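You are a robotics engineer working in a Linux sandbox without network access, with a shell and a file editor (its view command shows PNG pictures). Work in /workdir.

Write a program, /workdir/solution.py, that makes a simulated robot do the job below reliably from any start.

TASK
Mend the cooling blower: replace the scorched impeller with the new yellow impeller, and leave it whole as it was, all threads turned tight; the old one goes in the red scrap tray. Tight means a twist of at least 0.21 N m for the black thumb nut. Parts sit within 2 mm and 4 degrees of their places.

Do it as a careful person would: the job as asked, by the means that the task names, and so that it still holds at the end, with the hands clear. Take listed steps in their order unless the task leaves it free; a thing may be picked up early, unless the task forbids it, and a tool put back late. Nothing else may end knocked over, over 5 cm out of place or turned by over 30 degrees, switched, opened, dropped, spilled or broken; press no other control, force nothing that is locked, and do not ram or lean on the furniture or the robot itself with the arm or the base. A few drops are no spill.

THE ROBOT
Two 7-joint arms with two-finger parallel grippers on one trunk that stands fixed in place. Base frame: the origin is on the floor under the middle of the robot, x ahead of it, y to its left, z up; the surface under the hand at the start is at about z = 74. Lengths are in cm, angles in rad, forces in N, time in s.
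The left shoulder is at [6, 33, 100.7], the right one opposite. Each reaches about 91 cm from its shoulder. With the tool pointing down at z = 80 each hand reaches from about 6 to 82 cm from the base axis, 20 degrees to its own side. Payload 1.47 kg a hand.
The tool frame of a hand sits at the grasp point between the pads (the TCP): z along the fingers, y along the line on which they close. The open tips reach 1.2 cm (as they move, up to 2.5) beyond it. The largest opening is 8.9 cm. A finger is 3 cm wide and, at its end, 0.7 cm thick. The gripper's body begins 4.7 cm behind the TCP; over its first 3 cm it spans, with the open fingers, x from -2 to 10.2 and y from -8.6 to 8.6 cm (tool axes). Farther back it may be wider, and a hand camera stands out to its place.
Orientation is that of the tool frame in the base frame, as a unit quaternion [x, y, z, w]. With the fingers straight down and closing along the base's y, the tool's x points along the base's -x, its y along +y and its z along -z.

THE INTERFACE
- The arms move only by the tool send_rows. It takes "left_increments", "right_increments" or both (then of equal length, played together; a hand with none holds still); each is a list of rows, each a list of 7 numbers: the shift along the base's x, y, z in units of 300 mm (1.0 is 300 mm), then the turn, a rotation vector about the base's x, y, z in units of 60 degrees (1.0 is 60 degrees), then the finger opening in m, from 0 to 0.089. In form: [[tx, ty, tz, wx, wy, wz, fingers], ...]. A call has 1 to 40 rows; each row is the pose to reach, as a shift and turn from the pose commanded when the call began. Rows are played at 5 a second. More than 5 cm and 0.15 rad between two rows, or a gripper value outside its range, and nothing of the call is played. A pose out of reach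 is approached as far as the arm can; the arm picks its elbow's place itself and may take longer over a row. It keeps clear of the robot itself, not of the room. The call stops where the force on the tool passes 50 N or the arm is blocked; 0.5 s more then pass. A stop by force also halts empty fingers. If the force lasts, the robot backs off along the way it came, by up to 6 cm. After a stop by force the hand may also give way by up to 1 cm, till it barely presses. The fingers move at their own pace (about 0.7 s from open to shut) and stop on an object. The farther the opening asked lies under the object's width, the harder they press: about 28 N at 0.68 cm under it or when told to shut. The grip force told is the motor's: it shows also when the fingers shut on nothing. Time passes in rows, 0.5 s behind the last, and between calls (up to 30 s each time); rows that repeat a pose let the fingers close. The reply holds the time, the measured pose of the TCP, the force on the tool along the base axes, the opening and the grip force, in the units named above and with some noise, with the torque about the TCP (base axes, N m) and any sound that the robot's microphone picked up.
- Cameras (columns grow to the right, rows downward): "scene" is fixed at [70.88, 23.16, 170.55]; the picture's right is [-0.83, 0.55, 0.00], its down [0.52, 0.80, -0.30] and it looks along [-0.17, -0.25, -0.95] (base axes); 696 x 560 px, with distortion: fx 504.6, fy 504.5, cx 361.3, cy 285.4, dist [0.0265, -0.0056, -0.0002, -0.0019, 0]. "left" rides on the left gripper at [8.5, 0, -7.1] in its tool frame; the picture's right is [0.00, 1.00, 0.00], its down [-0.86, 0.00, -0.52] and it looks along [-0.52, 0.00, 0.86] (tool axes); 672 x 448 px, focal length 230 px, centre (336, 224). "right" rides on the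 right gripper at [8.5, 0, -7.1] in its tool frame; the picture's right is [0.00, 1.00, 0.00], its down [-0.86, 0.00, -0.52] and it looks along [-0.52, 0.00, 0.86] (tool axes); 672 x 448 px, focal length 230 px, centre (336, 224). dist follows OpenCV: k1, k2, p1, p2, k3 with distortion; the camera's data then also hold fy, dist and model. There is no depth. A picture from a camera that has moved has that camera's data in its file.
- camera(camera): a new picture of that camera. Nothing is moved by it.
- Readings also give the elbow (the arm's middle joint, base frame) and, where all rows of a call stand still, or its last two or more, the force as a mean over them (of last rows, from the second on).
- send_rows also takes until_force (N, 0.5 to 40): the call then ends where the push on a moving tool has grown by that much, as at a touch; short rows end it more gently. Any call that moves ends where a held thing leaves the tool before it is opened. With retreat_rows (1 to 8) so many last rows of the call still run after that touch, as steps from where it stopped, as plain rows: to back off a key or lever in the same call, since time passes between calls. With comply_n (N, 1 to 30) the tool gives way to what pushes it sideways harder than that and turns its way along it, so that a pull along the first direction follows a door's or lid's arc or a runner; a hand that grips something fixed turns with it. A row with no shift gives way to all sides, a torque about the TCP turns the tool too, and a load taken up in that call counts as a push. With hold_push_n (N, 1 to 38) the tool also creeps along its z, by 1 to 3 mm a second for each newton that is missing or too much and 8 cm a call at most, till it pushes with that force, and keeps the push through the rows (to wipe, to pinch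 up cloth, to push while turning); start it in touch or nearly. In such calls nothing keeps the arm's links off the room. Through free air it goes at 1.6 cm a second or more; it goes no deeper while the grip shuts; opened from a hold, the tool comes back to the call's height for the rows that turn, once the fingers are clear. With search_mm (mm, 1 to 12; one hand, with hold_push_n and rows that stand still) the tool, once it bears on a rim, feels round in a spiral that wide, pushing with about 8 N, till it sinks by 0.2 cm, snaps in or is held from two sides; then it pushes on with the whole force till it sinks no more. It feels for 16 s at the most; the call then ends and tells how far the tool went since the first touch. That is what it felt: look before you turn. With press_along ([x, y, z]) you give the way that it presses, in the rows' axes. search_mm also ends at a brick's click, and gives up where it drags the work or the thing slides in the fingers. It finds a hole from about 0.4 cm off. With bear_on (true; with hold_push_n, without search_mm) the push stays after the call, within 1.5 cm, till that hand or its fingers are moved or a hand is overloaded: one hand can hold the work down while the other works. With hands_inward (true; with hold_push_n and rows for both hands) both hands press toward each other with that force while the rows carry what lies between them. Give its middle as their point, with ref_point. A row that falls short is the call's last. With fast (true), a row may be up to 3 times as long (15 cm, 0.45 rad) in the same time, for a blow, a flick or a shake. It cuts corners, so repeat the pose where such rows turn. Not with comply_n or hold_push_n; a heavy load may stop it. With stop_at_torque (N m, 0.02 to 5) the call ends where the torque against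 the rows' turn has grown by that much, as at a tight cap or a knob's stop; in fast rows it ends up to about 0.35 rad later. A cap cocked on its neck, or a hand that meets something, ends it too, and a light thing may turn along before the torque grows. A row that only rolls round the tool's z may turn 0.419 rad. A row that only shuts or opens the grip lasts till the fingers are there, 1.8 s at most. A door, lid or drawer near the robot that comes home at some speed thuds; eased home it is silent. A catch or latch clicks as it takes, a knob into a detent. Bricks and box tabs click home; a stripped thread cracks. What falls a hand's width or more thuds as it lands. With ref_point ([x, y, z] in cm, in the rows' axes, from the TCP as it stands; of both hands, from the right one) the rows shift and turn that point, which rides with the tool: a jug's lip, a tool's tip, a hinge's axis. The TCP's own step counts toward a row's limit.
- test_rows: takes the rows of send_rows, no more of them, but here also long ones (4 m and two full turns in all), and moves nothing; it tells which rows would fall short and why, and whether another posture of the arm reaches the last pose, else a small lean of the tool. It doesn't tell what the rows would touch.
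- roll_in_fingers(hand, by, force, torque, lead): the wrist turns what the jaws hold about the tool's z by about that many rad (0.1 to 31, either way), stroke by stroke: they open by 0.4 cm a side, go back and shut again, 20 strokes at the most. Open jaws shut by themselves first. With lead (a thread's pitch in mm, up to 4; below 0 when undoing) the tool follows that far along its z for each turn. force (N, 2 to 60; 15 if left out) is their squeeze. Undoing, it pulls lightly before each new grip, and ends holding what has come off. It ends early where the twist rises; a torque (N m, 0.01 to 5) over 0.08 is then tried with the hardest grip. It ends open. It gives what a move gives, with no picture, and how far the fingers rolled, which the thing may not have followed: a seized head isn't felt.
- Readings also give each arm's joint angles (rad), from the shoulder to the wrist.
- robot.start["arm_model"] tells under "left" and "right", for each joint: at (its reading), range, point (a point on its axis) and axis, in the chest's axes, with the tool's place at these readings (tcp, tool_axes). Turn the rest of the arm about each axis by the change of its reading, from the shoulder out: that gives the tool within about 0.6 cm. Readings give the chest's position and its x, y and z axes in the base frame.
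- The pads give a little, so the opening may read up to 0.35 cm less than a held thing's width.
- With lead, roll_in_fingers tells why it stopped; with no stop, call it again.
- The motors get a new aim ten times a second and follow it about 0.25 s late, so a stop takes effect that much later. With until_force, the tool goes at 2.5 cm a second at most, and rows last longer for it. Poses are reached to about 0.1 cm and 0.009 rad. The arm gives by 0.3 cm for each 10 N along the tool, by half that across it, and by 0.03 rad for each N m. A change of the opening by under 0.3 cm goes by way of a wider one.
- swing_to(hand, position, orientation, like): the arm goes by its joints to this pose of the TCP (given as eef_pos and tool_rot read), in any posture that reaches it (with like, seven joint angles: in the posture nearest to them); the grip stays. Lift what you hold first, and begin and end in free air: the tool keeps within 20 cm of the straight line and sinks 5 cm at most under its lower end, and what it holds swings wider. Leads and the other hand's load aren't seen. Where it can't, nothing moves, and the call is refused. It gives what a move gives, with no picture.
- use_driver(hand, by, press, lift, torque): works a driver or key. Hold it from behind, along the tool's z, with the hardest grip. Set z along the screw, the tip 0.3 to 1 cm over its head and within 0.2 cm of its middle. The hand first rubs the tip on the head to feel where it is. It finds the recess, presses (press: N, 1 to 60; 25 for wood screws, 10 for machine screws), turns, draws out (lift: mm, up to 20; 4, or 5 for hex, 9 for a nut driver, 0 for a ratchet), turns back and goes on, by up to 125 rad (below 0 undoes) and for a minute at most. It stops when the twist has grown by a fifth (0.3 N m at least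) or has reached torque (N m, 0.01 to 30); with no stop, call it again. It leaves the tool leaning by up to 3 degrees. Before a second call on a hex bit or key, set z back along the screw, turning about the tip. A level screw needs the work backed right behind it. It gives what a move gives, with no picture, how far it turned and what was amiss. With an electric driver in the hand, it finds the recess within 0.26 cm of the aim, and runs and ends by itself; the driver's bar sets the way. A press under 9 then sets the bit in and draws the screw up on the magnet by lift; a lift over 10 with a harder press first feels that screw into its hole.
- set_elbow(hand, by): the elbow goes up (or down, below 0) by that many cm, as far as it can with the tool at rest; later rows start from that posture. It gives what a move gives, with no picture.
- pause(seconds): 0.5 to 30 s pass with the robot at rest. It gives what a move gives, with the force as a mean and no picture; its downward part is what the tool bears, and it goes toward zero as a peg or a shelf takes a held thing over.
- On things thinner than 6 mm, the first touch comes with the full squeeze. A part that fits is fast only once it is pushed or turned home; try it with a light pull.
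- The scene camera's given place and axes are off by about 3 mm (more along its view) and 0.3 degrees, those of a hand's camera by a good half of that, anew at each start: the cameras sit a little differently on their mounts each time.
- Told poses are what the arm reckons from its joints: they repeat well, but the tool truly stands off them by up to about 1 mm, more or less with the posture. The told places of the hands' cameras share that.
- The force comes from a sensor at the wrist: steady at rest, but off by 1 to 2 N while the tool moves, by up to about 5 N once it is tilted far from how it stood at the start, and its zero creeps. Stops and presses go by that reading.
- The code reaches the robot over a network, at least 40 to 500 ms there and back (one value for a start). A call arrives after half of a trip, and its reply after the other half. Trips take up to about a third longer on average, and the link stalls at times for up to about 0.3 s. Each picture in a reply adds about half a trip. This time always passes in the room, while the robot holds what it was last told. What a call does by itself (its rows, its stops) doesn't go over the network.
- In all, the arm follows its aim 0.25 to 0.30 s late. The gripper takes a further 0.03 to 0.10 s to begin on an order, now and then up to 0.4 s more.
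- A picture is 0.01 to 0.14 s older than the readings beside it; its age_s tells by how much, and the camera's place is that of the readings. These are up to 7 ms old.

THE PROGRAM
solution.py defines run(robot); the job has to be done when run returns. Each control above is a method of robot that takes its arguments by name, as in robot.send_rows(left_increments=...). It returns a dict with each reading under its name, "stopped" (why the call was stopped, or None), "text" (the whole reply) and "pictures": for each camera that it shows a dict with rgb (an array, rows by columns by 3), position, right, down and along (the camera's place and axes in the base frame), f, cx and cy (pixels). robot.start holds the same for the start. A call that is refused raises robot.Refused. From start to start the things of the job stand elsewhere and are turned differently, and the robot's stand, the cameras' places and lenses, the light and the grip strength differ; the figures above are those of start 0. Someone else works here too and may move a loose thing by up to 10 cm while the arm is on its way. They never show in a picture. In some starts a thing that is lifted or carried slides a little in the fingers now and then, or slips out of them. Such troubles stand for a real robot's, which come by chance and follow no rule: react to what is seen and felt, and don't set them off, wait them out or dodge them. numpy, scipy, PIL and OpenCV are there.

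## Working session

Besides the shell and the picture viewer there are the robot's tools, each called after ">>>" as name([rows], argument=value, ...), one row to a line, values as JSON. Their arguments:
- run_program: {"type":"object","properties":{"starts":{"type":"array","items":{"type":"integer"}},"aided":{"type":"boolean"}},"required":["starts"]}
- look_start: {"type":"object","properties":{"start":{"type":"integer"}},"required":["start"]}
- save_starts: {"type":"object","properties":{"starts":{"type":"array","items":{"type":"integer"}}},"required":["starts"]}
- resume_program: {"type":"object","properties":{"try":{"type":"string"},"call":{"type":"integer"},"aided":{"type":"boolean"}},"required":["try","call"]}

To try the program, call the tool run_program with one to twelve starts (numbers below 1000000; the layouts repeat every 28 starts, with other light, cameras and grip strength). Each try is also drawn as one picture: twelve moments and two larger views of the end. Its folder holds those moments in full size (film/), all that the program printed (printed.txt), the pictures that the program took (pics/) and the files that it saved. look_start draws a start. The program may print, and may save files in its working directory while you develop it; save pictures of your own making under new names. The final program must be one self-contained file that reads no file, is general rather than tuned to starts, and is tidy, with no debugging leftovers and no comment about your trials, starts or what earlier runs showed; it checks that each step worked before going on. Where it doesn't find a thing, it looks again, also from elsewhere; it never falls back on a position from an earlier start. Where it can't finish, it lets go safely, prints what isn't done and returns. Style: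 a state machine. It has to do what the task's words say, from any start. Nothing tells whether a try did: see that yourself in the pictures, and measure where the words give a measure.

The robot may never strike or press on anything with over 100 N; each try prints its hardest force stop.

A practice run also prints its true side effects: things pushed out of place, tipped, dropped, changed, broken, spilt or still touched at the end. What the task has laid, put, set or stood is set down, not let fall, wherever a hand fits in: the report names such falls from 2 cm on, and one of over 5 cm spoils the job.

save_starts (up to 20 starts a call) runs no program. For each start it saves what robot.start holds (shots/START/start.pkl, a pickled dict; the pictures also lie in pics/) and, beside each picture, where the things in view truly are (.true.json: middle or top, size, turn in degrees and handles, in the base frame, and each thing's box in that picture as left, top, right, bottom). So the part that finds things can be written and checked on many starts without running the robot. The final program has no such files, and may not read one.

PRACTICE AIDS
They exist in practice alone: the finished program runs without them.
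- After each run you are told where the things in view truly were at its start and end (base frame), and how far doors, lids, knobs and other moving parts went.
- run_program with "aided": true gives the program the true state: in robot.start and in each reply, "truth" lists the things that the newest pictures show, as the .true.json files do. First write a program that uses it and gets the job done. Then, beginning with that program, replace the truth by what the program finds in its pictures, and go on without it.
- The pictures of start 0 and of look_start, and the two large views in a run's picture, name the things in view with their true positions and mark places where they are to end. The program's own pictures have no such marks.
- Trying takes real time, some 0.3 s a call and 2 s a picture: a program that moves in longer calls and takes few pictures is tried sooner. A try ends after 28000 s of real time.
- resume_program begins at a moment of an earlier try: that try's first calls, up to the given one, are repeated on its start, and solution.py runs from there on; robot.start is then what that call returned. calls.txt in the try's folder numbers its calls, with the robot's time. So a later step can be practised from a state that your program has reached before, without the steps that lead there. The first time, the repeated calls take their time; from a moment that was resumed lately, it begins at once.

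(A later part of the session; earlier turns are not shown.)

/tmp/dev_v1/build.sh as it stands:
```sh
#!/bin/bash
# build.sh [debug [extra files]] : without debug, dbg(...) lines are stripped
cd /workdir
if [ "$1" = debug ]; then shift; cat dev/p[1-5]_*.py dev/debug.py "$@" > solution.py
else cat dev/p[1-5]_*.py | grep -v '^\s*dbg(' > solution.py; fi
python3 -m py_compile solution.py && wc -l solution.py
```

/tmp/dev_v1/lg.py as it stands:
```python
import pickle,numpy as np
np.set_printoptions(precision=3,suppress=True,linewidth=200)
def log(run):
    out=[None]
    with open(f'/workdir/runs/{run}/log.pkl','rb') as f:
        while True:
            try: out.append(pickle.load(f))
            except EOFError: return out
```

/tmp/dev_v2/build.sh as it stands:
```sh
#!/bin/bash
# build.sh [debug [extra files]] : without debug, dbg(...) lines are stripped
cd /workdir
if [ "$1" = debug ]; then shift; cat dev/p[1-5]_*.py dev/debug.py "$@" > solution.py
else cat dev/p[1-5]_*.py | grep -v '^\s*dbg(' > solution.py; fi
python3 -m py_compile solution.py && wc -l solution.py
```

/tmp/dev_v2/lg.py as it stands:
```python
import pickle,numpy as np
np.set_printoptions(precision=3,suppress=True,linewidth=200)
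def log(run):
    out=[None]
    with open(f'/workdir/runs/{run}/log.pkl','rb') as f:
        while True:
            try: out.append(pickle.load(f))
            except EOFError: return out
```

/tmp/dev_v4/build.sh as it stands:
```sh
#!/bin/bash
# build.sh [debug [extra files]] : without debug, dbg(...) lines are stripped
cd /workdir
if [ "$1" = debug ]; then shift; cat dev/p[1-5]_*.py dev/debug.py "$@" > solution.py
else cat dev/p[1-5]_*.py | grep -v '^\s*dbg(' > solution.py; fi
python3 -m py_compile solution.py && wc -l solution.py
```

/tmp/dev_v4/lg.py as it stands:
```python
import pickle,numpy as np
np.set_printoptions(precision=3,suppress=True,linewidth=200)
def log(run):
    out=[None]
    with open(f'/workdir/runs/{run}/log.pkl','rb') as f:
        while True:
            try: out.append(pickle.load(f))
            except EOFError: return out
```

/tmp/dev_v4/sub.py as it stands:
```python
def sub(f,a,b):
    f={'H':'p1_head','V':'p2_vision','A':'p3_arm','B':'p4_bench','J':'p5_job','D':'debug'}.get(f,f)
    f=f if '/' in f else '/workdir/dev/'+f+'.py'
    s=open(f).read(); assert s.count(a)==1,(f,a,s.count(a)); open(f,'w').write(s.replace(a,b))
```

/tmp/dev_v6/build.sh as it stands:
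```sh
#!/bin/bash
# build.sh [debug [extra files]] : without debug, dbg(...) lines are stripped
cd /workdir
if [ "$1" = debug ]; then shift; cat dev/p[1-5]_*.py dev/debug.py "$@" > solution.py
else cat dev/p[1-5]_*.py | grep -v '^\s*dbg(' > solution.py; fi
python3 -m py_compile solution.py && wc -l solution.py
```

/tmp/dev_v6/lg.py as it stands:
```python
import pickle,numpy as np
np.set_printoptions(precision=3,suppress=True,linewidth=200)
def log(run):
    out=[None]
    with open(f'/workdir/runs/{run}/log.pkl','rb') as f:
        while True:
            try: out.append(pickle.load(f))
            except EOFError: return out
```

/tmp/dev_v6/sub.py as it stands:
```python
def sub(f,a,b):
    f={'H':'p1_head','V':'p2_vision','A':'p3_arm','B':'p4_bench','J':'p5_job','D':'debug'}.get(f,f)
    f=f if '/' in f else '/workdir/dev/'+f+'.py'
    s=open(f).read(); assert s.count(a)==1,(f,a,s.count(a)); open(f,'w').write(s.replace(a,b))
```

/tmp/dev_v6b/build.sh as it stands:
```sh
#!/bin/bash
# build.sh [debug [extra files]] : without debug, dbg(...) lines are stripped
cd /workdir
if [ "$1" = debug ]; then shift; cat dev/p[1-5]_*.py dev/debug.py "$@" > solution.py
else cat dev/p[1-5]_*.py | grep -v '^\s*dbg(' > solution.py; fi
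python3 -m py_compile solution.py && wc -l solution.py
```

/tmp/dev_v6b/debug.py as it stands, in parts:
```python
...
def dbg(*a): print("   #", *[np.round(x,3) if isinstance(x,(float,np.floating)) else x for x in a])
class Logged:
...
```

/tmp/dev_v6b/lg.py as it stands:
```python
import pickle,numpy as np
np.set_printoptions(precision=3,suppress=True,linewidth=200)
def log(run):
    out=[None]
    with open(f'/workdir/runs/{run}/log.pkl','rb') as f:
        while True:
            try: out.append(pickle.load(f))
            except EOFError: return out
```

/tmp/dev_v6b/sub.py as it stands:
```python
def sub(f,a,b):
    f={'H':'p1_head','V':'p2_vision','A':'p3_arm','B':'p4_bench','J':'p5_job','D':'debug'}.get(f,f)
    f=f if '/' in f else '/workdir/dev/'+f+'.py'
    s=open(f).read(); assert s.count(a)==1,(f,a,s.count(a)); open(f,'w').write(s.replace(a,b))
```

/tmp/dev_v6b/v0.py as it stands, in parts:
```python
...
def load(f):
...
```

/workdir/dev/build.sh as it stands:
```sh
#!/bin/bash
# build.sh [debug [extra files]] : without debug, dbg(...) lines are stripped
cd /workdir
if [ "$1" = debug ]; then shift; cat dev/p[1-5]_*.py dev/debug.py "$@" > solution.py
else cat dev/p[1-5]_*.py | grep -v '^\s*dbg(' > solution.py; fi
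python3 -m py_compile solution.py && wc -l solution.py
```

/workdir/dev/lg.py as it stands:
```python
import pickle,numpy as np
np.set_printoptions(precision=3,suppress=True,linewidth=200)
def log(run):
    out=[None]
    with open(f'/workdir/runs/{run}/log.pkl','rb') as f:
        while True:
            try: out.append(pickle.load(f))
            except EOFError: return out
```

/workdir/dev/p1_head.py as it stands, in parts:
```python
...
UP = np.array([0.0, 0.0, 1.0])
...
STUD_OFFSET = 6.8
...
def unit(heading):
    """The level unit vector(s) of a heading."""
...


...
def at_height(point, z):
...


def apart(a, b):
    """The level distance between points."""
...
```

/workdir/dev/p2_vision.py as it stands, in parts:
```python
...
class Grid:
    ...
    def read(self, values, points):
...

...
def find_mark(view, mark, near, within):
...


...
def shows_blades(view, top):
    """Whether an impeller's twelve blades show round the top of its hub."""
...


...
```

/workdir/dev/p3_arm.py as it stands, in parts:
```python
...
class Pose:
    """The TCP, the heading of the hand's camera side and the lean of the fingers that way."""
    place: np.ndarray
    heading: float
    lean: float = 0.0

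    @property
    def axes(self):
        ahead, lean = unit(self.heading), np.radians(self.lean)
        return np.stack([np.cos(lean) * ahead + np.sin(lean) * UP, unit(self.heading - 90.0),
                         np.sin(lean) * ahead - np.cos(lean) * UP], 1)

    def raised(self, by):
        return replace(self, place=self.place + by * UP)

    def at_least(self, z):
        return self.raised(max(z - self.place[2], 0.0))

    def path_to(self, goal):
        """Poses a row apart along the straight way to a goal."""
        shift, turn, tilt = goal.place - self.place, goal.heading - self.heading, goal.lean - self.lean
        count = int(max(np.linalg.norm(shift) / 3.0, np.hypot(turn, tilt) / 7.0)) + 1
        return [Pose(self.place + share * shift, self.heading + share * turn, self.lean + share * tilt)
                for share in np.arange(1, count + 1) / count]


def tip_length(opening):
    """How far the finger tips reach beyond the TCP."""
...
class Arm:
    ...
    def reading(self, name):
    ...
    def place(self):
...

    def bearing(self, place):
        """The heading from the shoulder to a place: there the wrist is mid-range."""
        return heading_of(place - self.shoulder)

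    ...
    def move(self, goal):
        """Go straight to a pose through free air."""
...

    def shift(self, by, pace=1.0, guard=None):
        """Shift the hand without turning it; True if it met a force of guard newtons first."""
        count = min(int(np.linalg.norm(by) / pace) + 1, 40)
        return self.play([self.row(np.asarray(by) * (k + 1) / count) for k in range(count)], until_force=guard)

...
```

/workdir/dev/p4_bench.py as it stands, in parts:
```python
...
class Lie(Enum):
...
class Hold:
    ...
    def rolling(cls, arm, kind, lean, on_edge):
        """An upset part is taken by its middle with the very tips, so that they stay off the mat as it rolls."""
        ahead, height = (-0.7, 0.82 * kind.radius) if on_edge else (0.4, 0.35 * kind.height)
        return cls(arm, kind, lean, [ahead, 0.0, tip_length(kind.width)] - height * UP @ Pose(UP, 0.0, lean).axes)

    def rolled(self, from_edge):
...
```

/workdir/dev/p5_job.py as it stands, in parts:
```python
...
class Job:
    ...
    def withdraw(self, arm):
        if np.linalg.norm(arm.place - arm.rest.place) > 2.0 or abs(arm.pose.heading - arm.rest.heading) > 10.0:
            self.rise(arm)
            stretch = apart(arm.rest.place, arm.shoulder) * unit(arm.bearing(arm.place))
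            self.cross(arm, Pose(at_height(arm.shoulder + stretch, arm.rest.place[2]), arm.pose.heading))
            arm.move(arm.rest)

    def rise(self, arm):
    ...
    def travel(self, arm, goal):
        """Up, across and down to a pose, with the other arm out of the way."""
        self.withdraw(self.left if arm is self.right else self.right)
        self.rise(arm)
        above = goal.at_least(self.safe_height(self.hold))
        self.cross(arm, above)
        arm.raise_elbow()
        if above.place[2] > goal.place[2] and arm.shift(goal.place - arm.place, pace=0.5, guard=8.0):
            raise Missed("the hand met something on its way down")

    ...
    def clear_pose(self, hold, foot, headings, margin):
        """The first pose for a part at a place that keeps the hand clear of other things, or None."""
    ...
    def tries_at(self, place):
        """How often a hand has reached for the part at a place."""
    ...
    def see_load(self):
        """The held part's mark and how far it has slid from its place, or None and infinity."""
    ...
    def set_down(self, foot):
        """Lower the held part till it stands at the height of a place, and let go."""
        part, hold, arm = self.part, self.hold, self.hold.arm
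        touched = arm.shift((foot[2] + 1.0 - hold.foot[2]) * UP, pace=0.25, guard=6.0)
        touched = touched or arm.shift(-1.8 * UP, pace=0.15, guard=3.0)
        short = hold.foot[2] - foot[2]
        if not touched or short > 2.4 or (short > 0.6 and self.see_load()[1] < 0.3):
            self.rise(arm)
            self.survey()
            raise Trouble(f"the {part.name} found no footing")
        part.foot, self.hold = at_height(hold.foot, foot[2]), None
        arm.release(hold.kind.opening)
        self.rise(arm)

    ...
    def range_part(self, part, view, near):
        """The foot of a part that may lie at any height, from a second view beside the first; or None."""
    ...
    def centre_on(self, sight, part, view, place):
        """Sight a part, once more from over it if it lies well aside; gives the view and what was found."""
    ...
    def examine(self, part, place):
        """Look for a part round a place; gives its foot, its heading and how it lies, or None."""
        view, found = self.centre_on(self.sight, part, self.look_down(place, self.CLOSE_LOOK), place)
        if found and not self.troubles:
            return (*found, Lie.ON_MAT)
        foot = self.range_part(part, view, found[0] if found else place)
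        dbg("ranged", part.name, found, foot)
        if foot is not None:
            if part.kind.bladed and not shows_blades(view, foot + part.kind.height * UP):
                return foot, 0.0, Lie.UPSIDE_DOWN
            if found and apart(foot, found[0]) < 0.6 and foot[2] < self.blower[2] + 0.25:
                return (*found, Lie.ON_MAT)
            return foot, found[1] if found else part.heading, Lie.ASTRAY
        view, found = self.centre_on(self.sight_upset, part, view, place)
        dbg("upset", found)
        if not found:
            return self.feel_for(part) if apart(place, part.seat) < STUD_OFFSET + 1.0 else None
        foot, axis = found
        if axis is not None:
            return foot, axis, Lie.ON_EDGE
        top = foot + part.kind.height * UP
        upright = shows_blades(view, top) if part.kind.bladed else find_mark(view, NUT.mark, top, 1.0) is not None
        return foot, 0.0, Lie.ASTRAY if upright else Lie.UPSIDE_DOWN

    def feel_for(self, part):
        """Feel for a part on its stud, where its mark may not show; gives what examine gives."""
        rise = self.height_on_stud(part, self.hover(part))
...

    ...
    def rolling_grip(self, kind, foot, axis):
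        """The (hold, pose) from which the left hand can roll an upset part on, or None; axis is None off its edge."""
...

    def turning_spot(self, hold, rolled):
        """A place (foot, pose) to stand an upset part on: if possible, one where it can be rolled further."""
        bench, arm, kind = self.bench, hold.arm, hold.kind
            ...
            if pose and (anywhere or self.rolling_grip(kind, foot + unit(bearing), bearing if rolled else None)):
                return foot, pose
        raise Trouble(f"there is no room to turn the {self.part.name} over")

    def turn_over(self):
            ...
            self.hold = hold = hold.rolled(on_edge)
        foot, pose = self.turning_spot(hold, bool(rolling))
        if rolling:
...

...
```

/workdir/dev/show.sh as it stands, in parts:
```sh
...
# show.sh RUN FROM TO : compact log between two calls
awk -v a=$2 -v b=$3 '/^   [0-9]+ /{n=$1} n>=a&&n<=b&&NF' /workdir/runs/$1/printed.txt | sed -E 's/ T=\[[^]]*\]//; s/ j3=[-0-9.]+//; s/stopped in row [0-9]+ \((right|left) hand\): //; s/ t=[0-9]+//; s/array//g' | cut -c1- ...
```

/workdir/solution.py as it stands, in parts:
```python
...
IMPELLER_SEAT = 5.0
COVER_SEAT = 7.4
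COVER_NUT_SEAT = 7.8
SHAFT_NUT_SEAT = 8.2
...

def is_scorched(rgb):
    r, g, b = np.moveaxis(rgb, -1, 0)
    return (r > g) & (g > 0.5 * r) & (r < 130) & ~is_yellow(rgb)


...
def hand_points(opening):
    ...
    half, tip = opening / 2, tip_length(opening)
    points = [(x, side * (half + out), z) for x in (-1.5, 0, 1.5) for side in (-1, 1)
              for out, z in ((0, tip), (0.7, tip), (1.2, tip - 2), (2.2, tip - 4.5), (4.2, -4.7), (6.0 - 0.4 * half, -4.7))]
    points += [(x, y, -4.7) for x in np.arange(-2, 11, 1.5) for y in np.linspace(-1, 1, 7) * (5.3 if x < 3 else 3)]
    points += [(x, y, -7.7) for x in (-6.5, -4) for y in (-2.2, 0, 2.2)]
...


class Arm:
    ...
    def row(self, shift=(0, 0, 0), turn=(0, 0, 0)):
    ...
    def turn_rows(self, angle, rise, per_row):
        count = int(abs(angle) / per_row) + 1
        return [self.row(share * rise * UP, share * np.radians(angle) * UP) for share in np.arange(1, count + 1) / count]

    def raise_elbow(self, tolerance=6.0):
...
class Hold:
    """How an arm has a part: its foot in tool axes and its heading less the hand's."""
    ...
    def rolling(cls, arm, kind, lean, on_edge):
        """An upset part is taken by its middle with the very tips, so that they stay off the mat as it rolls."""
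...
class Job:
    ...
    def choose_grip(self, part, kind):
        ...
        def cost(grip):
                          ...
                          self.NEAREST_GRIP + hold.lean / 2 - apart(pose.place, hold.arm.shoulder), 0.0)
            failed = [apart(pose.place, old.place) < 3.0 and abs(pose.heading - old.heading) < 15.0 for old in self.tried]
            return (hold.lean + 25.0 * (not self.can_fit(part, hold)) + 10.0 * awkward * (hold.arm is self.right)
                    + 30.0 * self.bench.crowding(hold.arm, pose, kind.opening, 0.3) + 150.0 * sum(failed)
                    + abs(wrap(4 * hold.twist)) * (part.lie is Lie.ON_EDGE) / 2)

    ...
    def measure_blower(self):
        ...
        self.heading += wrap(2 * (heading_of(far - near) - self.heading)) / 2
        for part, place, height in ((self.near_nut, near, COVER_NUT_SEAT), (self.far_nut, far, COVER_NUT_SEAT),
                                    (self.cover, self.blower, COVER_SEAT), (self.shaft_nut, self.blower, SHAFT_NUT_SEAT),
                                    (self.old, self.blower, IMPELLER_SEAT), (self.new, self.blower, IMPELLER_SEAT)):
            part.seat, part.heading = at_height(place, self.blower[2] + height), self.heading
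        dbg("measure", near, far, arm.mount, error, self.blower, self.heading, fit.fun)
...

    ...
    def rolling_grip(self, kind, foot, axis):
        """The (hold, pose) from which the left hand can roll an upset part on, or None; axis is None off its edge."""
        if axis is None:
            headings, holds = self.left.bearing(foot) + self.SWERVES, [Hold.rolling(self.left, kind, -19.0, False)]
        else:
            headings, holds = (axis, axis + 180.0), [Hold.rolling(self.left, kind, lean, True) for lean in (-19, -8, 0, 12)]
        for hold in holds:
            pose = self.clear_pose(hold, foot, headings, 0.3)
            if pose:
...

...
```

```bash
cd /workdir; for d in runs/023_*; do echo "== $d"; cat $d/out.txt; grep -E "^DROP|# turn over|truth yel|^  [A-Z_]+:" $d/printed.txt | tac | sed '/^DROP/q' | tac | sed -E 's/ +truth yellow impeller/T/; s/   # turn over Lie.//; s/  LOCATE: (the )?(yellow impeller)?//' | uniq | head -24 | tr '\n' '|' | cut -c1-900; echo; done
```

```text
== runs/023_start100
drop 1 call 44 [([159.8, 65.3, -70.6], 89)] -> FAILED [([278.3, 136.3, -72.5], 0)] 
 DROP 1|T (221.2, 57.3, 3.5) 24.0 89|  SET_ASIDE: dropped on purpose|T (339.7, 128.3, 1.6) 153.0 0|fingers met something over the yellow impeller|

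== runs/023_start101
drop 1 call 44 [([7.9, 8.8, 1.6], 180)] -> FAILED [([-18.1, 3.0, 28.6], 91)] 
 DROP 1|T (64.4, 5.8, 75.6) -129.0 180|  SET_ASIDE: dropped on purpose|UPSIDE_DOWN False right 6.0 49.67 6.8| had fallen over|T (61.2, 11.5, 75.6) -140.0 180|UPSIDE_DOWN True left -19.0 -21.214 6.77| had fallen over|T (60.7, 12.2, 77.4) -110.0 90|fingers met something over the yellow impeller|T (60.7, 12.3, 77.4) -110.0 90|fingers met something over the yellow impeller|T (60.9, 12.7, 77.3) -109.0 90|T (60.6, 12.8, 77.4) -122.0 88|T (59.0, -4.4, 102.6) -152.0 93|T (38.4, 0.1, 102.6) -134.0 93|  SET_ASIDE: the yellow impeller found no footing|T (59.1, -4.4, 102.7) -152.0 93|T (38.4, 0.0, 102.6) -134.0 92|T (38.5, 0.0, 102.6) -134.0 92|  SET_ASIDE: the yellow impeller found no footing|T (59.0, -4.5, 102.5) -151.0 93|T (38.4, 0.0, 102.6) -135.0 92|T (38.4, 0.0, 102.6) -135.0 93|

== runs/023_start103
drop 1 call 43 [([24.2, -8.2, 1.6], 0)] -> ok 1 51 s
 drop 2 call 79 [([11.3, -6.9, 1.6], 180)] -> ok 4 382 s
 drop 3 call 182 [([-5.2, 8.9, 1.6], 180)] -> FAILED [([-10.0, 15.6, 1.6], 0)] 
 DROP 3|T (56.3, 5.8, 75.6) 62.0 180|  SET_ASIDE: dropped on purpose|UPSIDE_DOWN False right 0.0 85.623 6.79| had fallen over|T (55.5, 10.2, 75.6) 33.0 180|UPSIDE_DOWN True left -19.0 -24.711 6.72| had fallen over|T (55.7, 10.0, 77.4) 64.0 90|T (55.5, 10.0, 77.3) 40.0 92|  SET_ASIDE: it slipped out of the fingers|T (55.5, 10.0, 77.4) 41.0 90|T (55.4, 10.1, 77.4) 43.0 88|T (63.6, -4.8, 102.6) 29.0 88|T (42.7, -0.4, 102.6) 43.0 88|T (42.8, -0.4, 102.6) 43.0 88|  SET_ASIDE: the yellow impeller found no footing|T (63.5, -4.8, 102.6) 28.0 89|T (42.8, -0.3, 102.6) 44.0 88|T (42.7, -0.3, 102.6) 44.0 88|  SET_ASIDE: the yellow impeller found no footing|T (63.4, -4.7, 102.5) 28.0 89|T (42.7, -0.2, 102.2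) 43.0 90|T (42.8, -0.2, 102.2) 43.0 90|

== runs/023_start105
drop 1 call 48 [([-23.1, 12.5, 3.4], 89)] -> ok 10 514 s
 -> ok 1 520 s
 -> ok 1 529 s
 -> ok 1 538 s
 DROP 1|T (43.4, -0.6, 77.4) 1.0 89|  SET_ASIDE: dropped on purpose|T (41.6, -0.7, 77.4) 1.0 90|fingers met something over the yellow impeller|ON_EDGE False right 0.0 90.241 6.37| had fallen over|T (55.8, 2.6, 77.4) -54.0 90|fingers met something over the yellow impeller|T (55.7, 2.7, 77.3) -54.0 90|fingers met something over the yellow impeller|T (55.5, 2.4, 77.4) -29.0 90|T (71.5, -24.7, 77.4) -25.0 90|T (71.6, -24.7, 77.4) -25.0 90|T (71.8, -24.8, 77.3) -25.0 90|  NEXT_PART: the yellow impeller is no longer where it was seen|T (71.7, -24.8, 77.4) -25.0 90|T (71.7, -24.8, 77.3) -25.0 90|  NEXT_PART: the yellow impeller is no longer where it was seen|

== runs/023_start106
drop 1 call 42 [([-6.1, -19.1, 3.4], 90)] -> FAILED [([-18.8, 3.5, 30.3], 167)] 
 DROP 1|T (55.3, -22.1, 77.4) -89.0 90|  SET_ASIDE: dropped on purpose|ON_EDGE False right 0.0 92.528 3.2| had fallen over|T (55.4, 9.9, 77.4) -139.0 90|ON_EDGE False right 0.0 40.831 3.2| had fallen over|T (55.1, 9.8, 77.4) -139.0 90|ON_EDGE False right 0.0 41.0 3.2| had fallen over|T (56.3, 11.0, 77.4) -139.0 90|ON_EDGE True left 0 -49.399 6.76| had fallen over|T (55.8, 9.5, 75.6) -36.0 180|UPSIDE_DOWN False right 0.0 56.514 6.76|T (64.0, -3.7, 104.4) -74.0 164|T (42.9, 0.9, 104.4) -58.0 164| found no footing|T (43.0, 0.9, 104.4) -58.0 164|  SET_ASIDE: the yellow impeller found no footing|T (64.0, -3.7, 104.5) -74.0 165|T (43.0, 0.9, 104.5) -58.0 165|  SET_ASIDE: the yellow impeller found no footing|

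== runs/023_start111
drop 1 call 50 [([5.0, -13.9, 1.6], 180)] -> ok 6 522 s
 drop 2 call 194 [([-9.0, 19.4, -72.4], 180)] -> FAILED [([-9.0, 19.4, -72.4], 180)] 
 DROP 2|T (57.6, 16.3, 1.6) -64.0 180|  SET_ASIDE: dropped on purpose|fingers met something over the yellow impeller|left hand fell short of its aim|  GIVE_UP: the left hand fell short of its aim|

== runs/023_start115
drop 1 call 44 [([13.9, -8.5, 1.6], 180)] -> FAILED [([-18.8, 2.7, 29.3], 90)] 
 DROP 1|T (75.5, -11.5, 75.6) 111.0 180|  SET_ASIDE: dropped on purpose|UPSIDE_DOWN False right 9.0 17.184 6.75| had fallen over|T (61.5, 12.5, 75.6) 133.0 180|UPSIDE_DOWN True left -19.0 -20.216 0.0|fingers missed the yellow impeller|T (51.8, 13.6, 75.6) 132.0 180|UPSIDE_DOWN True left -19.0 -22.825 6.78| had fallen over|T (52.1, 12.2, 77.4) 68.0 90|T (51.8, 12.2, 77.4) 43.0 88|  SET_ASIDE: the right hand met something on its way|T (63.5, -4.7, 103.4) 28.0 91|T (42.7, -0.2, 103.3) 44.0 91|  SET_ASIDE: the yellow impeller found no footing|T (63.5, -4.7, 103.4) 28.0 90|T (42.8, -0.3, 103.3) 43.0 91|  SET_ASIDE: the yellow impeller found no footing|T (63.5, -4.8, 103.4) 27.0 90|T (42.7, -0.3, 103.3) 43.0 90|  SET_ASIDE: the yellow impeller found no footing|T (63.5, -4.8, 103.4) 28.0 90|

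== runs/023_start151
drop 1 call 47 [([-7.2, 9.7, 1.6], 180)] -> ok 4 369 s
 drop 2 call 153 [([26.1, -4.2, 1.6], 0)] -> ok 1 98 s
 drop 3 call 200 [([-60.7, -15.3, -70.6], 16)] -> FAILED [([-62.0, -17.4, -72.4], 0)] 
 DROP 3|T (-4.2, -28.3, 3.4) 112.0 16|  SET_ASIDE: dropped on purpose|T (-5.5, -30.4, 1.6) 87.0 0|fingers met something over the yellow impeller|
```

```bash
cd /workdir; for r in 106 101 103; do echo == $r; grep -B14 -m1 "found no footing" runs/023_start$r/printed.txt | grep -E "until_force': [36]|#|truth yel" | sed -E 's/ T=\[[^]]*\]//; s/ j3=[-0-9.]+//; s/stopped in //' | cut -c1-150; done; echo 115;  grep -B8 -A3 -m1 "turn over.* 0.0$" runs/023_start115/printed.txt | sed -E 's/ T=\[[^]]*\]//; s/ j3=[-0-9.]+//; s/stopped in //' | cut -c1-150; grep -B6 -m1 "met something on its way$" runs/023_start115/printed.txt | sed -E 's/ T=\[[^]]*\]//; s/ j3=[-0-9.]+//; s/stopped in //' | cut -c1-150; echo 111; grep -B5 "fell short" runs/023_start111/printed.txt | grep -v truth| sed -E 's/ T=\[[^]]*\]//; s/ j3=[-0-9.]+//; s/stopped in //' | cut -c1-250 | head -14
```

```text
== 106
   148 r 16 t=508 p=[55.45, 10.17, 78.64] h=57.2 F=[-0.4, -0.3, 0.9] w=6.68 g=20.1 {'until_force': 6.0} STOP row 13 (right hand): the force on the too
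      truth yellow impeller (64.0, -3.7, 104.4) -74.0 164
      truth yellow impeller (42.9, 0.9, 104.4) -58.0 164
== 101
   141 r 16 t=409 p=[67.6, -14.48, 82.07] h=48.7 F=[-0.3, -0.5, 0.8] w=2.04 g=28.2 {'until_force': 6.0} STOP row 10 (right hand): the force on the too
      truth yellow impeller (59.0, -4.4, 102.6) -152.0 93
      truth yellow impeller (38.4, 0.1, 102.6) -134.0 93
== 103
   264 r 17 t=822 p=[52.69, 9.78, 81.91] h=42.2 F=[-0.1, -0.3, 0.6] w=2.04 g=27.6 {'until_force': 6.0} STOP row 11 (right hand): the force on the tool
      truth yellow impeller (63.6, -4.8, 102.6) 29.0 88
      truth yellow impeller (42.7, -0.4, 102.6) 43.0 88
      truth yellow impeller (42.8, -0.4, 102.6) 43.0 88
115
   70 camera right
   # ranged yellow impeller (array([61.513, 12.53 , 74.01 ]), 0.0) [61.604 12.526 73.814]
   71 r 10 t=197 p=[38.03, -1.1, 109.65] h=45.0 F=[-0.3, 0.2, 0.4] w=8.9 g=0.1 {'until_force': 12.0}  
   72 r 11 t=206 p=[48.99, -19.05, 109.74] h=-30.4 F=[-0.5, 0.3, 0.4] w=8.9 g=0.1 {'until_force': 12.0}  
   73 l 15 t=224 p=[61.87, 12.48, 88.19] h=-20.1 F=[0.1, 0.4, 0.0] w=8.38 g=0.1 {'until_force': 12.0}  
   74 l 8 t=227 p=[61.76, 12.47, 84.63] h=-20.0 F=[0.4, -0.1, -0.1] w=8.38 g=0.0 {'until_force': 8.0}  
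   75 l 32 t=234 p=[61.87, 12.39, 76.86] h=-20.0 F=[0.7, 0.1, -0.2] w=8.38 g=0.2 {'until_force': 4.0}  
   76 l 1 t=235 p=[61.89, 12.38, 76.87] h=-20.0 F=[0.8, 0.1, -0.1] w=0.0 g=21.1   
   # turn over Lie.UPSIDE_DOWN True left -19.0 -20.216 0.0
   77 l 1 t=237 p=[61.89, 12.38, 76.87] h=-20.0 F=[0.9, 0.1, -0.2] w=8.35 g=0.0   
  LOCATE: the fingers missed the yellow impeller
   78 l 8 t=239 p=[61.82, 12.4, 88.22] h=-20.1 F=[0.4, 0.0, -0.6] w=8.35 g=0.1   
   # held False [ 0.045 -0.003 -0.077]
   124 r 1 t=430 p=[52.07, 13.4, 81.1] h=45.5 F=[0.0, 0.6, 1.3] w=2.05 g=28.1   
   125 r 4 t=432 p=[52.04, 13.41, 82.17] h=45.5 F=[-0.1, 0.6, 0.5] w=2.05 g=28.0 {'until_force': 15.0}  
   126 r 6 t=434 p=[52.07, 13.43, 90.55] h=45.5 F=[-0.1, 0.8, 0.8] w=2.05 g=27.8   
   127 r 12 t=441 p=[60.93, 1.56, 90.62] h=46.2 F=[-1.3, 1.8, 0.4] w=2.05 g=27.4 {'until_force': 12.0} STOP row 6 (right hand): the force on the tool 
   128 r 3 t=443 p=[60.94, 1.48, 92.58] h=46.7 F=[0.0, 0.4, 0.5] w=2.05 g=27.8   
  SET_ASIDE: the right hand met something on its way
111
   308 l 2 t=979 p=[65.1, -2.27, 87.92] h=-30.8 F=[0.2, -0.3, -0.1] w=3.44 g=0.0   
   309 l 14 t=996 p=[36.46, 14.88, 109.72] h=-30.9 F=[0.1, -0.1, -0.2] w=3.44 g=0.1 {'until_force': 12.0}  
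   310 l set_elbow t=998 p=[36.48, 14.86, 109.73] h=-30.9 F=[0.2, 0.3, 0.0] w=3.44 g=0.0 {'hand': 'left', 'by': 15}  
   311 l 2 t=999 p=[36.48, 14.86, 109.71] h=-30.9 F=[0.2, 0.2, 0.0] w=3.44 g=0.2   
   312 l 13 t=1010 p=[39.24, 37.92, 109.63] h=43.4 F=[0.0, 0.1, -0.2] w=3.44 g=0.0 {'until_force': 12.0}  
  LOCATE: the left hand fell short of its aim
   313 l set_elbow t=1011 p=[39.24, 37.91, 109.64] h=43.4 F=[0.3, 0.0, -0.2] w=3.44 g=0.0 {'hand': 'left', 'by': 15}  
   314 l 2 t=1012 p=[39.24, 37.91, 109.64] h=43.4 F=[0.1, 0.0, -0.1] w=3.44 g=0.0   
   315 l 1 t=1014 p=[40.09, 38.16, 109.52] h=43.4 F=[0.1, 0.0, 0.0] w=3.44 g=0.0 {'until_force': 12.0}  
  LOCATE: the left hand fell short of its aim
--
   317 l 2 t=1017 p=[40.07, 38.16, 109.52] h=43.4 F=[0.1, -0.1, -0.1] w=3.44 g=0.0   
   318 l 1 t=1018 p=[40.47, 38.27, 109.53] h=42.9 F=[0.2, 0.1, 0.1] w=3.44 g=0.2 {'until_force': 12.0}  
   319 l set_elbow t=1019 p=[40.46, 38.27, 109.52] h=42.9 F=[0.2, 0.1, 0.2] w=3.44 g=0.1 {'hand': 'left', 'by': 15}  
```

```bash
cd /workdir; cat > /tmp/t16.py <<'EOF'
import sys; sys.path.insert(0,'/workdir/dev')
from lg import *
from scipy.spatial.transform import Rotation
L=log('023_start111')
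for n in list(range(270,316)):
    name,k,l=L[n]
    if 'left_increments' in k or k.get('hand')=='left':
        A=Rotation.from_quat(l['left_tool_rot']).as_matrix()
        print(n,name[:5],l['left_eef_pos'],round(np.degrees(np.arctan2(A[2,0],-A[2,2]))),l['left_joint angles'],l['left_elbow'],l['right_eef_pos'])
print(pickle.load(open('shots/0/start.pkl','rb'))['arm_model']['left']['range'])
print(L[312][2]['text'][-400:])
EOF
python3 /tmp/t16.py | cut -c1-170; grep -c "fell short" runs/02[0-3]*/printed.txt runs/014*/printed.txt | grep -v ":0"
```

```text
301 send_ [65.13, -2.25, 89.91] 60 [0.023, 0.592, 0.527, 1.74, -2.667, 0.194, 2.396] [26.0, 29.91, 122.5] [48.98, -18.95, 109.71]
302 set_e [65.12, -2.27, 89.95] 60 [0.229, 0.548, 0.309, 1.71, -2.841, 0.147, 2.686] [24.69, 26.99, 123.11] [48.97, -18.95, 109.71]
303 send_ [65.11, -2.24, 89.92] 60 [0.23, 0.548, 0.307, 1.71, -2.838, 0.147, 2.683] [24.69, 26.99, 123.11] [48.97, -18.95, 109.71]
305 send_ [65.14, -2.27, 86.94] 60 [0.028, 0.646, 0.532, 1.749, -2.758, 0.255, 2.464] [27.2, 29.8, 121.4] [48.97, -18.95, 109.71]
306 send_ [65.13, -2.29, 87.96] 60 [0.031, 0.625, 0.525, 1.747, -2.733, 0.236, 2.45] [26.7, 29.7, 121.8] [48.97, -18.95, 109.71]
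307 set_e [65.11, -2.27, 87.94] 60 [0.194, 0.586, 0.354, 1.728, -2.857, 0.201, 2.672] [25.6, 27.31, 122.4] [48.98, -18.95, 109.71]
308 send_ [65.1, -2.27, 87.92] 60 [0.194, 0.586, 0.353, 1.728, -2.855, 0.201, 2.67] [25.6, 27.31, 122.4] [48.97, -18.95, 109.71]
309 send_ [36.46, 14.88, 109.72] 0 [1.658, 0.424, -1.567, 1.571, -2.716, -1.569, 2.693] [10.2, 20.51, 127.4] [48.97, -18.95, 109.71]
310 set_e [36.48, 14.86, 109.73] 0 [1.559, 0.246, -1.262, 1.55, -2.906, -1.515, 2.894] [11.08, 24.4, 128.7] [48.96, -18.95, 109.71]
311 send_ [36.48, 14.86, 109.71] 0 [1.559, 0.246, -1.264, 1.55, -2.906, -1.515, 2.894] [11.08, 24.4, 128.7] [48.97, -18.95, 109.71]
312 send_ [39.24, 37.92, 109.63] 0 [1.044, 0.627, -1.861, 1.682, -2.541, -1.648, 3.072] [18.4, 21.71, 125.29] [48.97, -18.95, 109.71]
313 set_e [39.24, 37.91, 109.64] 0 [1.044, 0.627, -1.861, 1.682, -2.541, -1.648, 3.072] [18.4, 21.71, 125.29] [48.97, -18.95, 109.71]
314 send_ [39.24, 37.91, 109.64] 0 [1.044, 0.627, -1.861, 1.682, -2.541, -1.648, 3.072] [18.4, 21.71, 125.29] [48.97, -18.95, 109.71]
315 send_ [40.09, 38.16, 109.52] 0 [0.995, 0.634, -1.82, 1.649, -2.527, -1.653, 3.074] [19.09, 22.12, 125.09] [48.97, -18.95, 109.71]
[[-3.05433, 3.05433], [-2.02458, 2.05949], [-3.05433, 3.05433], [-0.05236, 3.15905], [-3.05433, 3.05433], [-1.65806, 3.10669], [-3.05433, 3.05433]]
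0.002, -0.003]
right_contact_force: [0.8, -0.8, 0.0]
right_torque: [0.12, 0.12, -0.01]
right_grip_width: 3.44
right_gripper_force: 0.0
right_joint angles: [0.44, -0.087, -0.12, 1.765, -0.003, 1.463, 0.84]
right_elbow: [8.7, -32.38, 130.3]
left joints allow a turn about the tool's z of: [6.283, 0.0]
chest position: [-0.01, 0.0, 100.71]
chest axes: [[1.0, 0.0, 0.0], [0.0, 1.0, 0.0], [0.0, 0.0, 1.0]]
runs/023_start111/printed.txt:10
```

```bash
cd /workdir; cat > /tmp/t17.py <<'EOF'
import sys,glob; sys.path.insert(0,'/workdir/dev')
from lg import *
from scipy.spatial.transform import Rotation
for d in sorted(glob.glob('runs/0[12]*_start*')):
    r=d.split('/')[1]
    try: L=log(r)
    except Exception: continue
    for s in ('left','right'):
        J=np.array([l[s+'_joint angles'] for n,k,l in L[1:] if s+'_joint angles' in l])
        if not len(J): continue
        lean=max(np.degrees(np.arccos(-Rotation.from_quat(l[s+'_tool_rot']).as_matrix()[2,2]*.99999)) for n,k,l in L[1:] if s+'_tool_rot' in l)
        if np.abs(J[:,4]).max()>1.0 or J[:,5].min()<0: print(r,s,'j5',np.abs(J[:,4]).max(),'j6',J[:,5].min(),'lean',round(lean))
EOF
python3 /tmp/t17.py | awk '{printf "%s%s", $0, (NR%2?"  |  ":"\n")}'
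```

```text
010_start10 right j5 1.07 j6 0.346 lean 42  |  010_start22 right j5 0.686 j6 -0.157 lean 42
010_start25 right j5 0.658 j6 -0.187 lean 38  |  012_start22 right j5 0.634 j6 -0.021 lean 34
013_start19 left j5 0.288 j6 -1.321 lean 59  |  013_start20 left j5 0.182 j6 -0.981 lean 59
021_start111 right j5 0.475 j6 -0.171 lean 44  |  021_start115 left j5 0.253 j6 -1.201 lean 59
022_start100 right j5 0.625 j6 -0.03 lean 26  |  022_start101 left j5 0.312 j6 -1.159 lean 59
022_start102 left j5 0.295 j6 -1.384 lean 59  |  022_start103 left j5 0.342 j6 -0.777 lean 59
022_start105 left j5 0.255 j6 -1.134 lean 59  |  022_start106 right j5 0.852 j6 -0.208 lean 42
022_start109 left j5 0.641 j6 -1.405 lean 60  |  022_start109 right j5 0.719 j6 -0.11 lean 38
022_start111 left j5 0.325 j6 -1.033 lean 59  |  022_start114 left j5 0.421 j6 -1.08 lean 59
022_start115 left j5 0.314 j6 -1.049 lean 59  |  023_start100 right j5 0.55 j6 -0.237 lean 46
023_start101 left j5 0.14 j6 -0.998 lean 59  |  023_start103 left j5 0.222 j6 -1.131 lean 60
023_start103 right j5 0.412 j6 -0.115 lean 42  |  023_start106 left j5 0.145 j6 -1.077 lean 59
023_start111 left j5 2.906 j6 -1.655 lean 60  |  023_start111 right j5 0.648 j6 -0.545 lean 55
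023_start115 left j5 0.314 j6 -1.206 lean 59  |  023_start151 left j5 0.337 j6 -1.047 lean 59
```

```bash
cd /workdir; cat > /tmp/v7e.py <<'EOF'
import sys; sys.path.insert(0,'/workdir/dev')
from sub import sub
sub('A','''    def bearing(self, place):''','''    @property
    def is_flipped(self):
        """Whether the forearm has rolled over, as it may where the wrist is straight."""
        return abs(self.reading("joint angles")[4]) > np.pi / 2

    def bearing(self, place):''')
sub('A','''    def shift(self, by,''','''    def swing_to_rest(self):
        like = np.array(self.robot.start[f"{self.side}_joint angles"]) * [1, 1, 0, 1, 0, 1, 0]
        self.reply = self.robot.swing_to(hand=self.side, position=self.rest.place.tolist(), like=like.tolist(),
                                         orientation=Rotation.from_matrix(self.rest.axes).as_quat().tolist())

    def shift(self, by,''')
sub('J','''            arm.move(arm.rest)
''','''            if arm.is_flipped:
                arm.swing_to_rest()
            arm.move(arm.rest)
''')
sub('J','''        self.withdraw(self.left if arm is self.right else self.right)
        self.rise(arm)
''','''        for each in (self.left, self.right):
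            if each is not arm or each.is_flipped:
                self.withdraw(each)
        self.rise(arm)
''')
sub('J','''        if not touched or short > 2.4 or (short > 0.6 and self.see_load()[1] < 0.3):
            self.rise(arm)
''','''        propped = short > 2.4 or (short > 0.6 and self.see_load()[1] < 0.3)
        if not touched or (propped and not self.tries_at(arm.place)):
            self.tried.append(arm.pose)
            self.rise(arm)
''')
sub('J','''        touched = touched or arm.shift(-1.8 * UP, pace=0.15, guard=3.0)''','''        touched = touched or arm.shift(-4.5 * UP, pace=0.15, guard=3.0)''')
sub('J','''        part.foot, self.hold = at_height(hold.foot, foot[2]), None
''','''        part.foot, self.hold, self.tried = at_height(hold.foot, foot[2]), None, []
''')
sub('B','''        return cls(arm, kind, lean, [ahead, 0.0, tip_length(kind.width)] - height * UP @ Pose(UP, 0.0, lean).axes)
''','''        offset = [ahead, 0.0, tip_length(kind.width)] - height * UP @ Pose(UP, 0.0, lean).axes
        return cls(arm, kind, lean, offset, twist=0.0)
''')
a=open('/workdir/dev/p5_job.py').read()
sub('J',a[a.index('    def turning_spot('):a.index('                return foot, pose\n')],'''    def turning_spot(self, hold, on_edge):
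        """A place (foot, pose) to stand an upset part on: if possible, one where it can be rolled further."""
        bench, arm, kind = self.bench, hold.arm, hold.kind
        feet = bench.grid.points[::3, ::3][bench.room[::3, ::3] > kind.radius + 0.6]
        cost = apart(feet, arm.place) + 30.0 * np.maximum(kind.radius + 1.8 - bench.grid.read(bench.room, feet), 0)
        for anywhere, foot in product((False, True), feet[np.argsort(cost)]):
            axis = self.left.bearing(foot)
            headings = axis - hold.twist + np.array([0.0, 180.0]) if on_edge else arm.bearing(foot) + self.SWERVES
            pose = self.clear_pose(hold, foot, headings, 1.0)
            if pose and (anywhere or self.rolling_grip(kind, foot + unit(axis), axis if on_edge else None)):
''')
sub('J','self.turning_spot(hold, bool(rolling))','self.turning_spot(hold, on_edge or bool(rolling))')
a=open('/workdir/dev/p5_job.py').read()
sub('J',a[a.index('        foot = self.range_part(part, view, found[0] if found else place)'):a.index('    def feel_for(')],'''        kind, near = part.kind, found[0] if found else place
        foot = self.range_part(part, view, near)
        dbg("ranged", part.name, found, foot)
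        if foot is None or kind.bladed:
            view, disc = self.centre_on(self.sight_upset, part, view, near)
            dbg("upset", disc)
            if foot is None and not disc:
                return self.feel_for(part) if apart(place, part.seat) < STUD_OFFSET + 1.0 else None
            foot = disc[0] if foot is None else foot
            if disc and disc[1] is not None and apart(foot, disc[0]) < kind.radius:
                return (*disc, Lie.ON_EDGE)
            top = foot + kind.height * UP
            if not (shows_blades(view, top) if kind.bladed else find_mark(view, kind.mark, top, 1.0) is not None):
                return foot, 0.0, Lie.UPSIDE_DOWN
        if found and apart(foot, found[0]) < 0.6 and foot[2] < self.blower[2] + 0.25:
            return (*found, Lie.ON_MAT)
        return foot, found[1] if found else part.heading, Lie.ASTRAY

''')
EOF
python3 /tmp/v7e.py; cat > dev/x_flip.py <<'EOF'

def run(robot):
    import pickle
    first=pickle.load(open('/workdir/shots/111/start.pkl','rb'))
    robot.start.setdefault('arm_model',first['arm_model'])
    now=dict(robot.start); r=Logged(robot); r.start=dict(now); r.start['left_joint angles']=first['left_joint angles']
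    j=Job(r); j.left.reply=now; print(j.left.is_flipped)
    j.withdraw(j.left); print(j.left.reply['left_joint angles'])
EOF
python3 - <<'EOF'
import pickle,re
f=pickle.load(open('/workdir/shots/111/start.pkl','rb'))
s=open('/workdir/dev/x_flip.py').read().replace("pickle.load(open('/workdir/shots/111/start.pkl','rb'))",repr({k:f[k] for k in ('arm_model','left_joint angles')}))
open('/workdir/dev/x_flip.py','w').write(s)
EOF
dev/build.sh debug dev/x_flip.py
```

```text
1716 solution.py
```

>>> resume_program(try="023_start111", call=308, aided=true)

```text
start 111: the program ran to its end; ended at 992 s after 5 calls; force stops 0; side effects: new impeller on the floor; picture: runs/024_start111/film.png
truly, at the start (base frame, cm): yellow impeller middle [63.1, 9.1, 75.6], turned -124.0 degrees; blower cover middle [66.5, -3.0, 82.9], turned 180.0 degrees; black thumb nut middle [66.5, -3.0, 82.9], turned -180.0 degrees; black thumb nut middle [73.3, -3.0, 82.5], turned -180.0 degrees; black thumb nut middle [59.7, -3.0, 82.5], turned -180.0 degrees; scorched impeller middle [66.5, -3.0, 80.6], turned -180.0 degrees; scrap tray top [48.8, -1.5, 74.4], turned 180.0 degrees; leaflet middle [65.5, -30.0, 87.3], turned 174.0 degrees; red scrap tray middle [48.8, -1.5, 75.8], turned 180.0 degrees
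truly, at the end (base frame, cm): yellow impeller middle [57.6, 16.3, 1.6], turned -64.0 degrees; blower cover middle [66.5, -3.0, 82.9], turned 180.0 degrees; black thumb nut middle [66.5, -3.0, 82.9], turned -180.0 degrees; black thumb nut middle [73.3, -3.0, 82.5], turned -180.0 degrees; black thumb nut middle [59.7, -3.0, 82.5], turned -180.0 degrees; scorched impeller middle [66.5, -3.0, 80.6], turned -180.0 degrees; scrap tray top [48.8, -1.5, 74.4], turned 180.0 degrees; leaflet middle [65.5, -30.0, 87.3], turned 174.0 degrees; red scrap tray middle [48.8, -1.5, 75.8], turned 180.0 degrees
True
   1 l 14 t=983 p=[36.42, 14.87, 109.71] h=-31.0 F=[0.3, 0.2, 0.4] T=[-0.02, 0.05, 0.02] w=8.84 g=0.1 j3=-1.6   
   2 l swing_to t=988 p=[39.99, 43.05, 109.69] h=59.9 F=[0.1, 0.3, 0.3] T=[-0.02, 0.04, 0.03] w=8.84 g=0.1 j3=-0.6 {'hand': 'left', 'position': [40.0, 43.0, 109.7], 'like': [1.4, -0.3, -0.0, 2.0, -0.0, 1.4, -0.0], 'orientation': [0.9, 0.5, 0.0, 0.0]}  
   3 l set_elbow t=989 p=[40.02, 43.04, 109.67] h=59.8 F=[0.1, 0.2, -0.1] T=[-0.02, 0.04, 0.02] w=8.84 g=0.0 j3=-0.4 {'hand': 'left', 'by': 15}  
   4 l 2 t=991 p=[40.01, 43.04, 109.69] h=59.8 F=[0.0, 0.2, 0.0] T=[-0.01, 0.01, 0.03] w=8.84 g=0.1 j3=-0.4   
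   5 l 1 t=992 p=[39.93, 42.96, 109.7] h=60.3 F=[0.0, 0.2, -0.1] T=[0.0, 0.02, 0.02] w=8.84 g=0.0 j3=-0.4   
[0.288, -0.466, -0.431, 2.065, -0.194, 1.51, 0.963]
```

```bash
cd /workdir; dev/build.sh; cat > dev/lint.py <<'EOF'
import ast,re,collections
s=open('/workdir/solution.py').read(); t=ast.parse(s)
for i,l in enumerate(s.split('\n'),1):
    if len(l)>120: print('long',i,len(l),l.strip()[:70])
words=collections.Counter(re.findall(r'[A-Za-z_]\w*',s)); states={w.lower() for w in re.findall(r'(\w+) = auto',s)}
for n in ast.walk(t):
    names=[n.name] if isinstance(n,(ast.FunctionDef,ast.ClassDef)) else [n.id] if isinstance(n,ast.Name) else [n.attr] if isinstance(n,ast.Attribute) and isinstance(n.ctx,ast.Store) else [a.name for a in n.names] if isinstance(n,ast.ImportFrom) else []
    for x in names:
        if words[x]<2 and x not in states and x not in dir(__builtins__): print('unused',x)
    if isinstance(n,ast.FunctionDef):
        st={m.id for m in ast.walk(n) if isinstance(m,ast.Name) and isinstance(m.ctx,ast.Store)}|{a.arg for a in n.args.args}
        ld={m.id for m in ast.walk(n) if isinstance(m,ast.Name) and isinstance(m.ctx,ast.Load)}
        if st-ld-{'_','self'}: print('unused local',n.name,st-ld-{'_','self'})
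import symtable,builtins
top=symtable.symtable(s,'s','exec'); G={x.get_name() for x in top.get_symbols() if x.is_assigned() or x.is_imported()}
def walk(tb):
    for x in tb.get_symbols():
        if x.is_global() and x.get_name() not in G and not hasattr(builtins,x.get_name()): print('undefined',tb.get_name(),x.get_name())
    for c in tb.get_children(): walk(c)
walk(top)
EOF
python3 dev/lint.py
```

```text
1664 solution.py
long 482 124 for out, z in ((0, tip), (0.7, tip), (1.2, tip - 2), (2.2, tip - 4.5),
long 626 121 return [self.row(share * rise * UP, share * np.radians(angle) * UP) fo
long 1101 122 failed = [apart(pose.place, old.place) < 3.0 and abs(pose.heading - ol
long 1202 121 (self.cover, self.blower, COVER_SEAT), (self.shaft_nut, self.blower, S
long 1548 124 headings, holds = (axis, axis + 180.0), [Hold.rolling(self.left, kind,
unused local is_scorched {'b'}
undefined top self
undefined top foot
```

```bash
cd /workdir; cat > /tmp/v7f.py <<'EOF'
import sys; sys.path.insert(0,'/workdir/dev')
from sub import sub
sub('A','''    points = [(x, side * (half + out), z) for x in (-1.5, 0, 1.5) for side in (-1, 1)
              for out, z in ((0, tip), (0.7, tip), (1.2, tip - 2), (2.2, tip - 4.5), (4.2, -4.7), (6.0 - 0.4 * half, -4.7))]
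''','''    finger = ((0, tip), (0.7, tip), (1.2, tip - 2), (2.2, tip - 4.5), (4.2, -4.7), (6.0 - 0.4 * half, -4.7))
    points = [(x, side * (half + out), z) for x in (-1.5, 0, 1.5) for side in (-1, 1) for out, z in finger]
''')
sub('A','''        return [self.row(share * rise * UP, share * np.radians(angle) * UP) for share in np.arange(1, count + 1) / count]
''','''        return [self.row(share * rise * UP, share * np.radians(angle) * UP)
                for share in np.arange(1, count + 1) / count]
''')
sub('J','''            failed = [apart(pose.place, old.place) < 3.0 and abs(pose.heading - old.heading) < 15.0 for old in self.tried]
''','''            failed = [apart(pose.place, old.place) < 3.0 and abs(pose.heading - old.heading) < 15.0
                      for old in self.tried]
''')
sub('J','''        for part, place, height in ((self.near_nut, near, COVER_NUT_SEAT), (self.far_nut, far, COVER_NUT_SEAT),
                                    (self.cover, self.blower, COVER_SEAT), (self.shaft_nut, self.blower, SHAFT_NUT_SEAT),
                                    (self.old, self.blower, IMPELLER_SEAT), (self.new, self.blower, IMPELLER_SEAT)):
''','''        seats = ((self.near_nut, near, COVER_NUT_SEAT), (self.far_nut, far, COVER_NUT_SEAT),
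                 (self.cover, self.blower, COVER_SEAT), (self.shaft_nut, self.blower, SHAFT_NUT_SEAT),
                 (self.old, self.blower, IMPELLER_SEAT), (self.new, self.blower, IMPELLER_SEAT))
        for part, place, height in seats:
''')
sub('J','''        if axis is None:
            headings, holds = self.left.bearing(foot) + self.SWERVES, [Hold.rolling(self.left, kind, -19.0, False)]
        else:
            headings, holds = (axis, axis + 180.0), [Hold.rolling(self.left, kind, lean, True) for lean in (-19, -8, 0, 12)]
        for hold in holds:
''','''        on_edge = axis is not None
        headings = (axis, axis + 180.0) if on_edge else self.left.bearing(foot) + self.SWERVES
        for lean in (-19.0, -8.0, 0.0, 12.0) if on_edge else (-19.0,):
            hold = Hold.rolling(self.left, kind, lean, on_edge)
''')
sub('V','''def is_scorched(rgb):
    r, g, b = ''','''def is_scorched(rgb):
    r, g, _ = ''')
EOF
python3 /tmp/v7f.py; dev/build.sh; python3 dev/lint.py; grep -n "dbg" solution.py; cp -r dev /tmp/dev_v7
```

```text
1666 solution.py
undefined top self
undefined top foot
```

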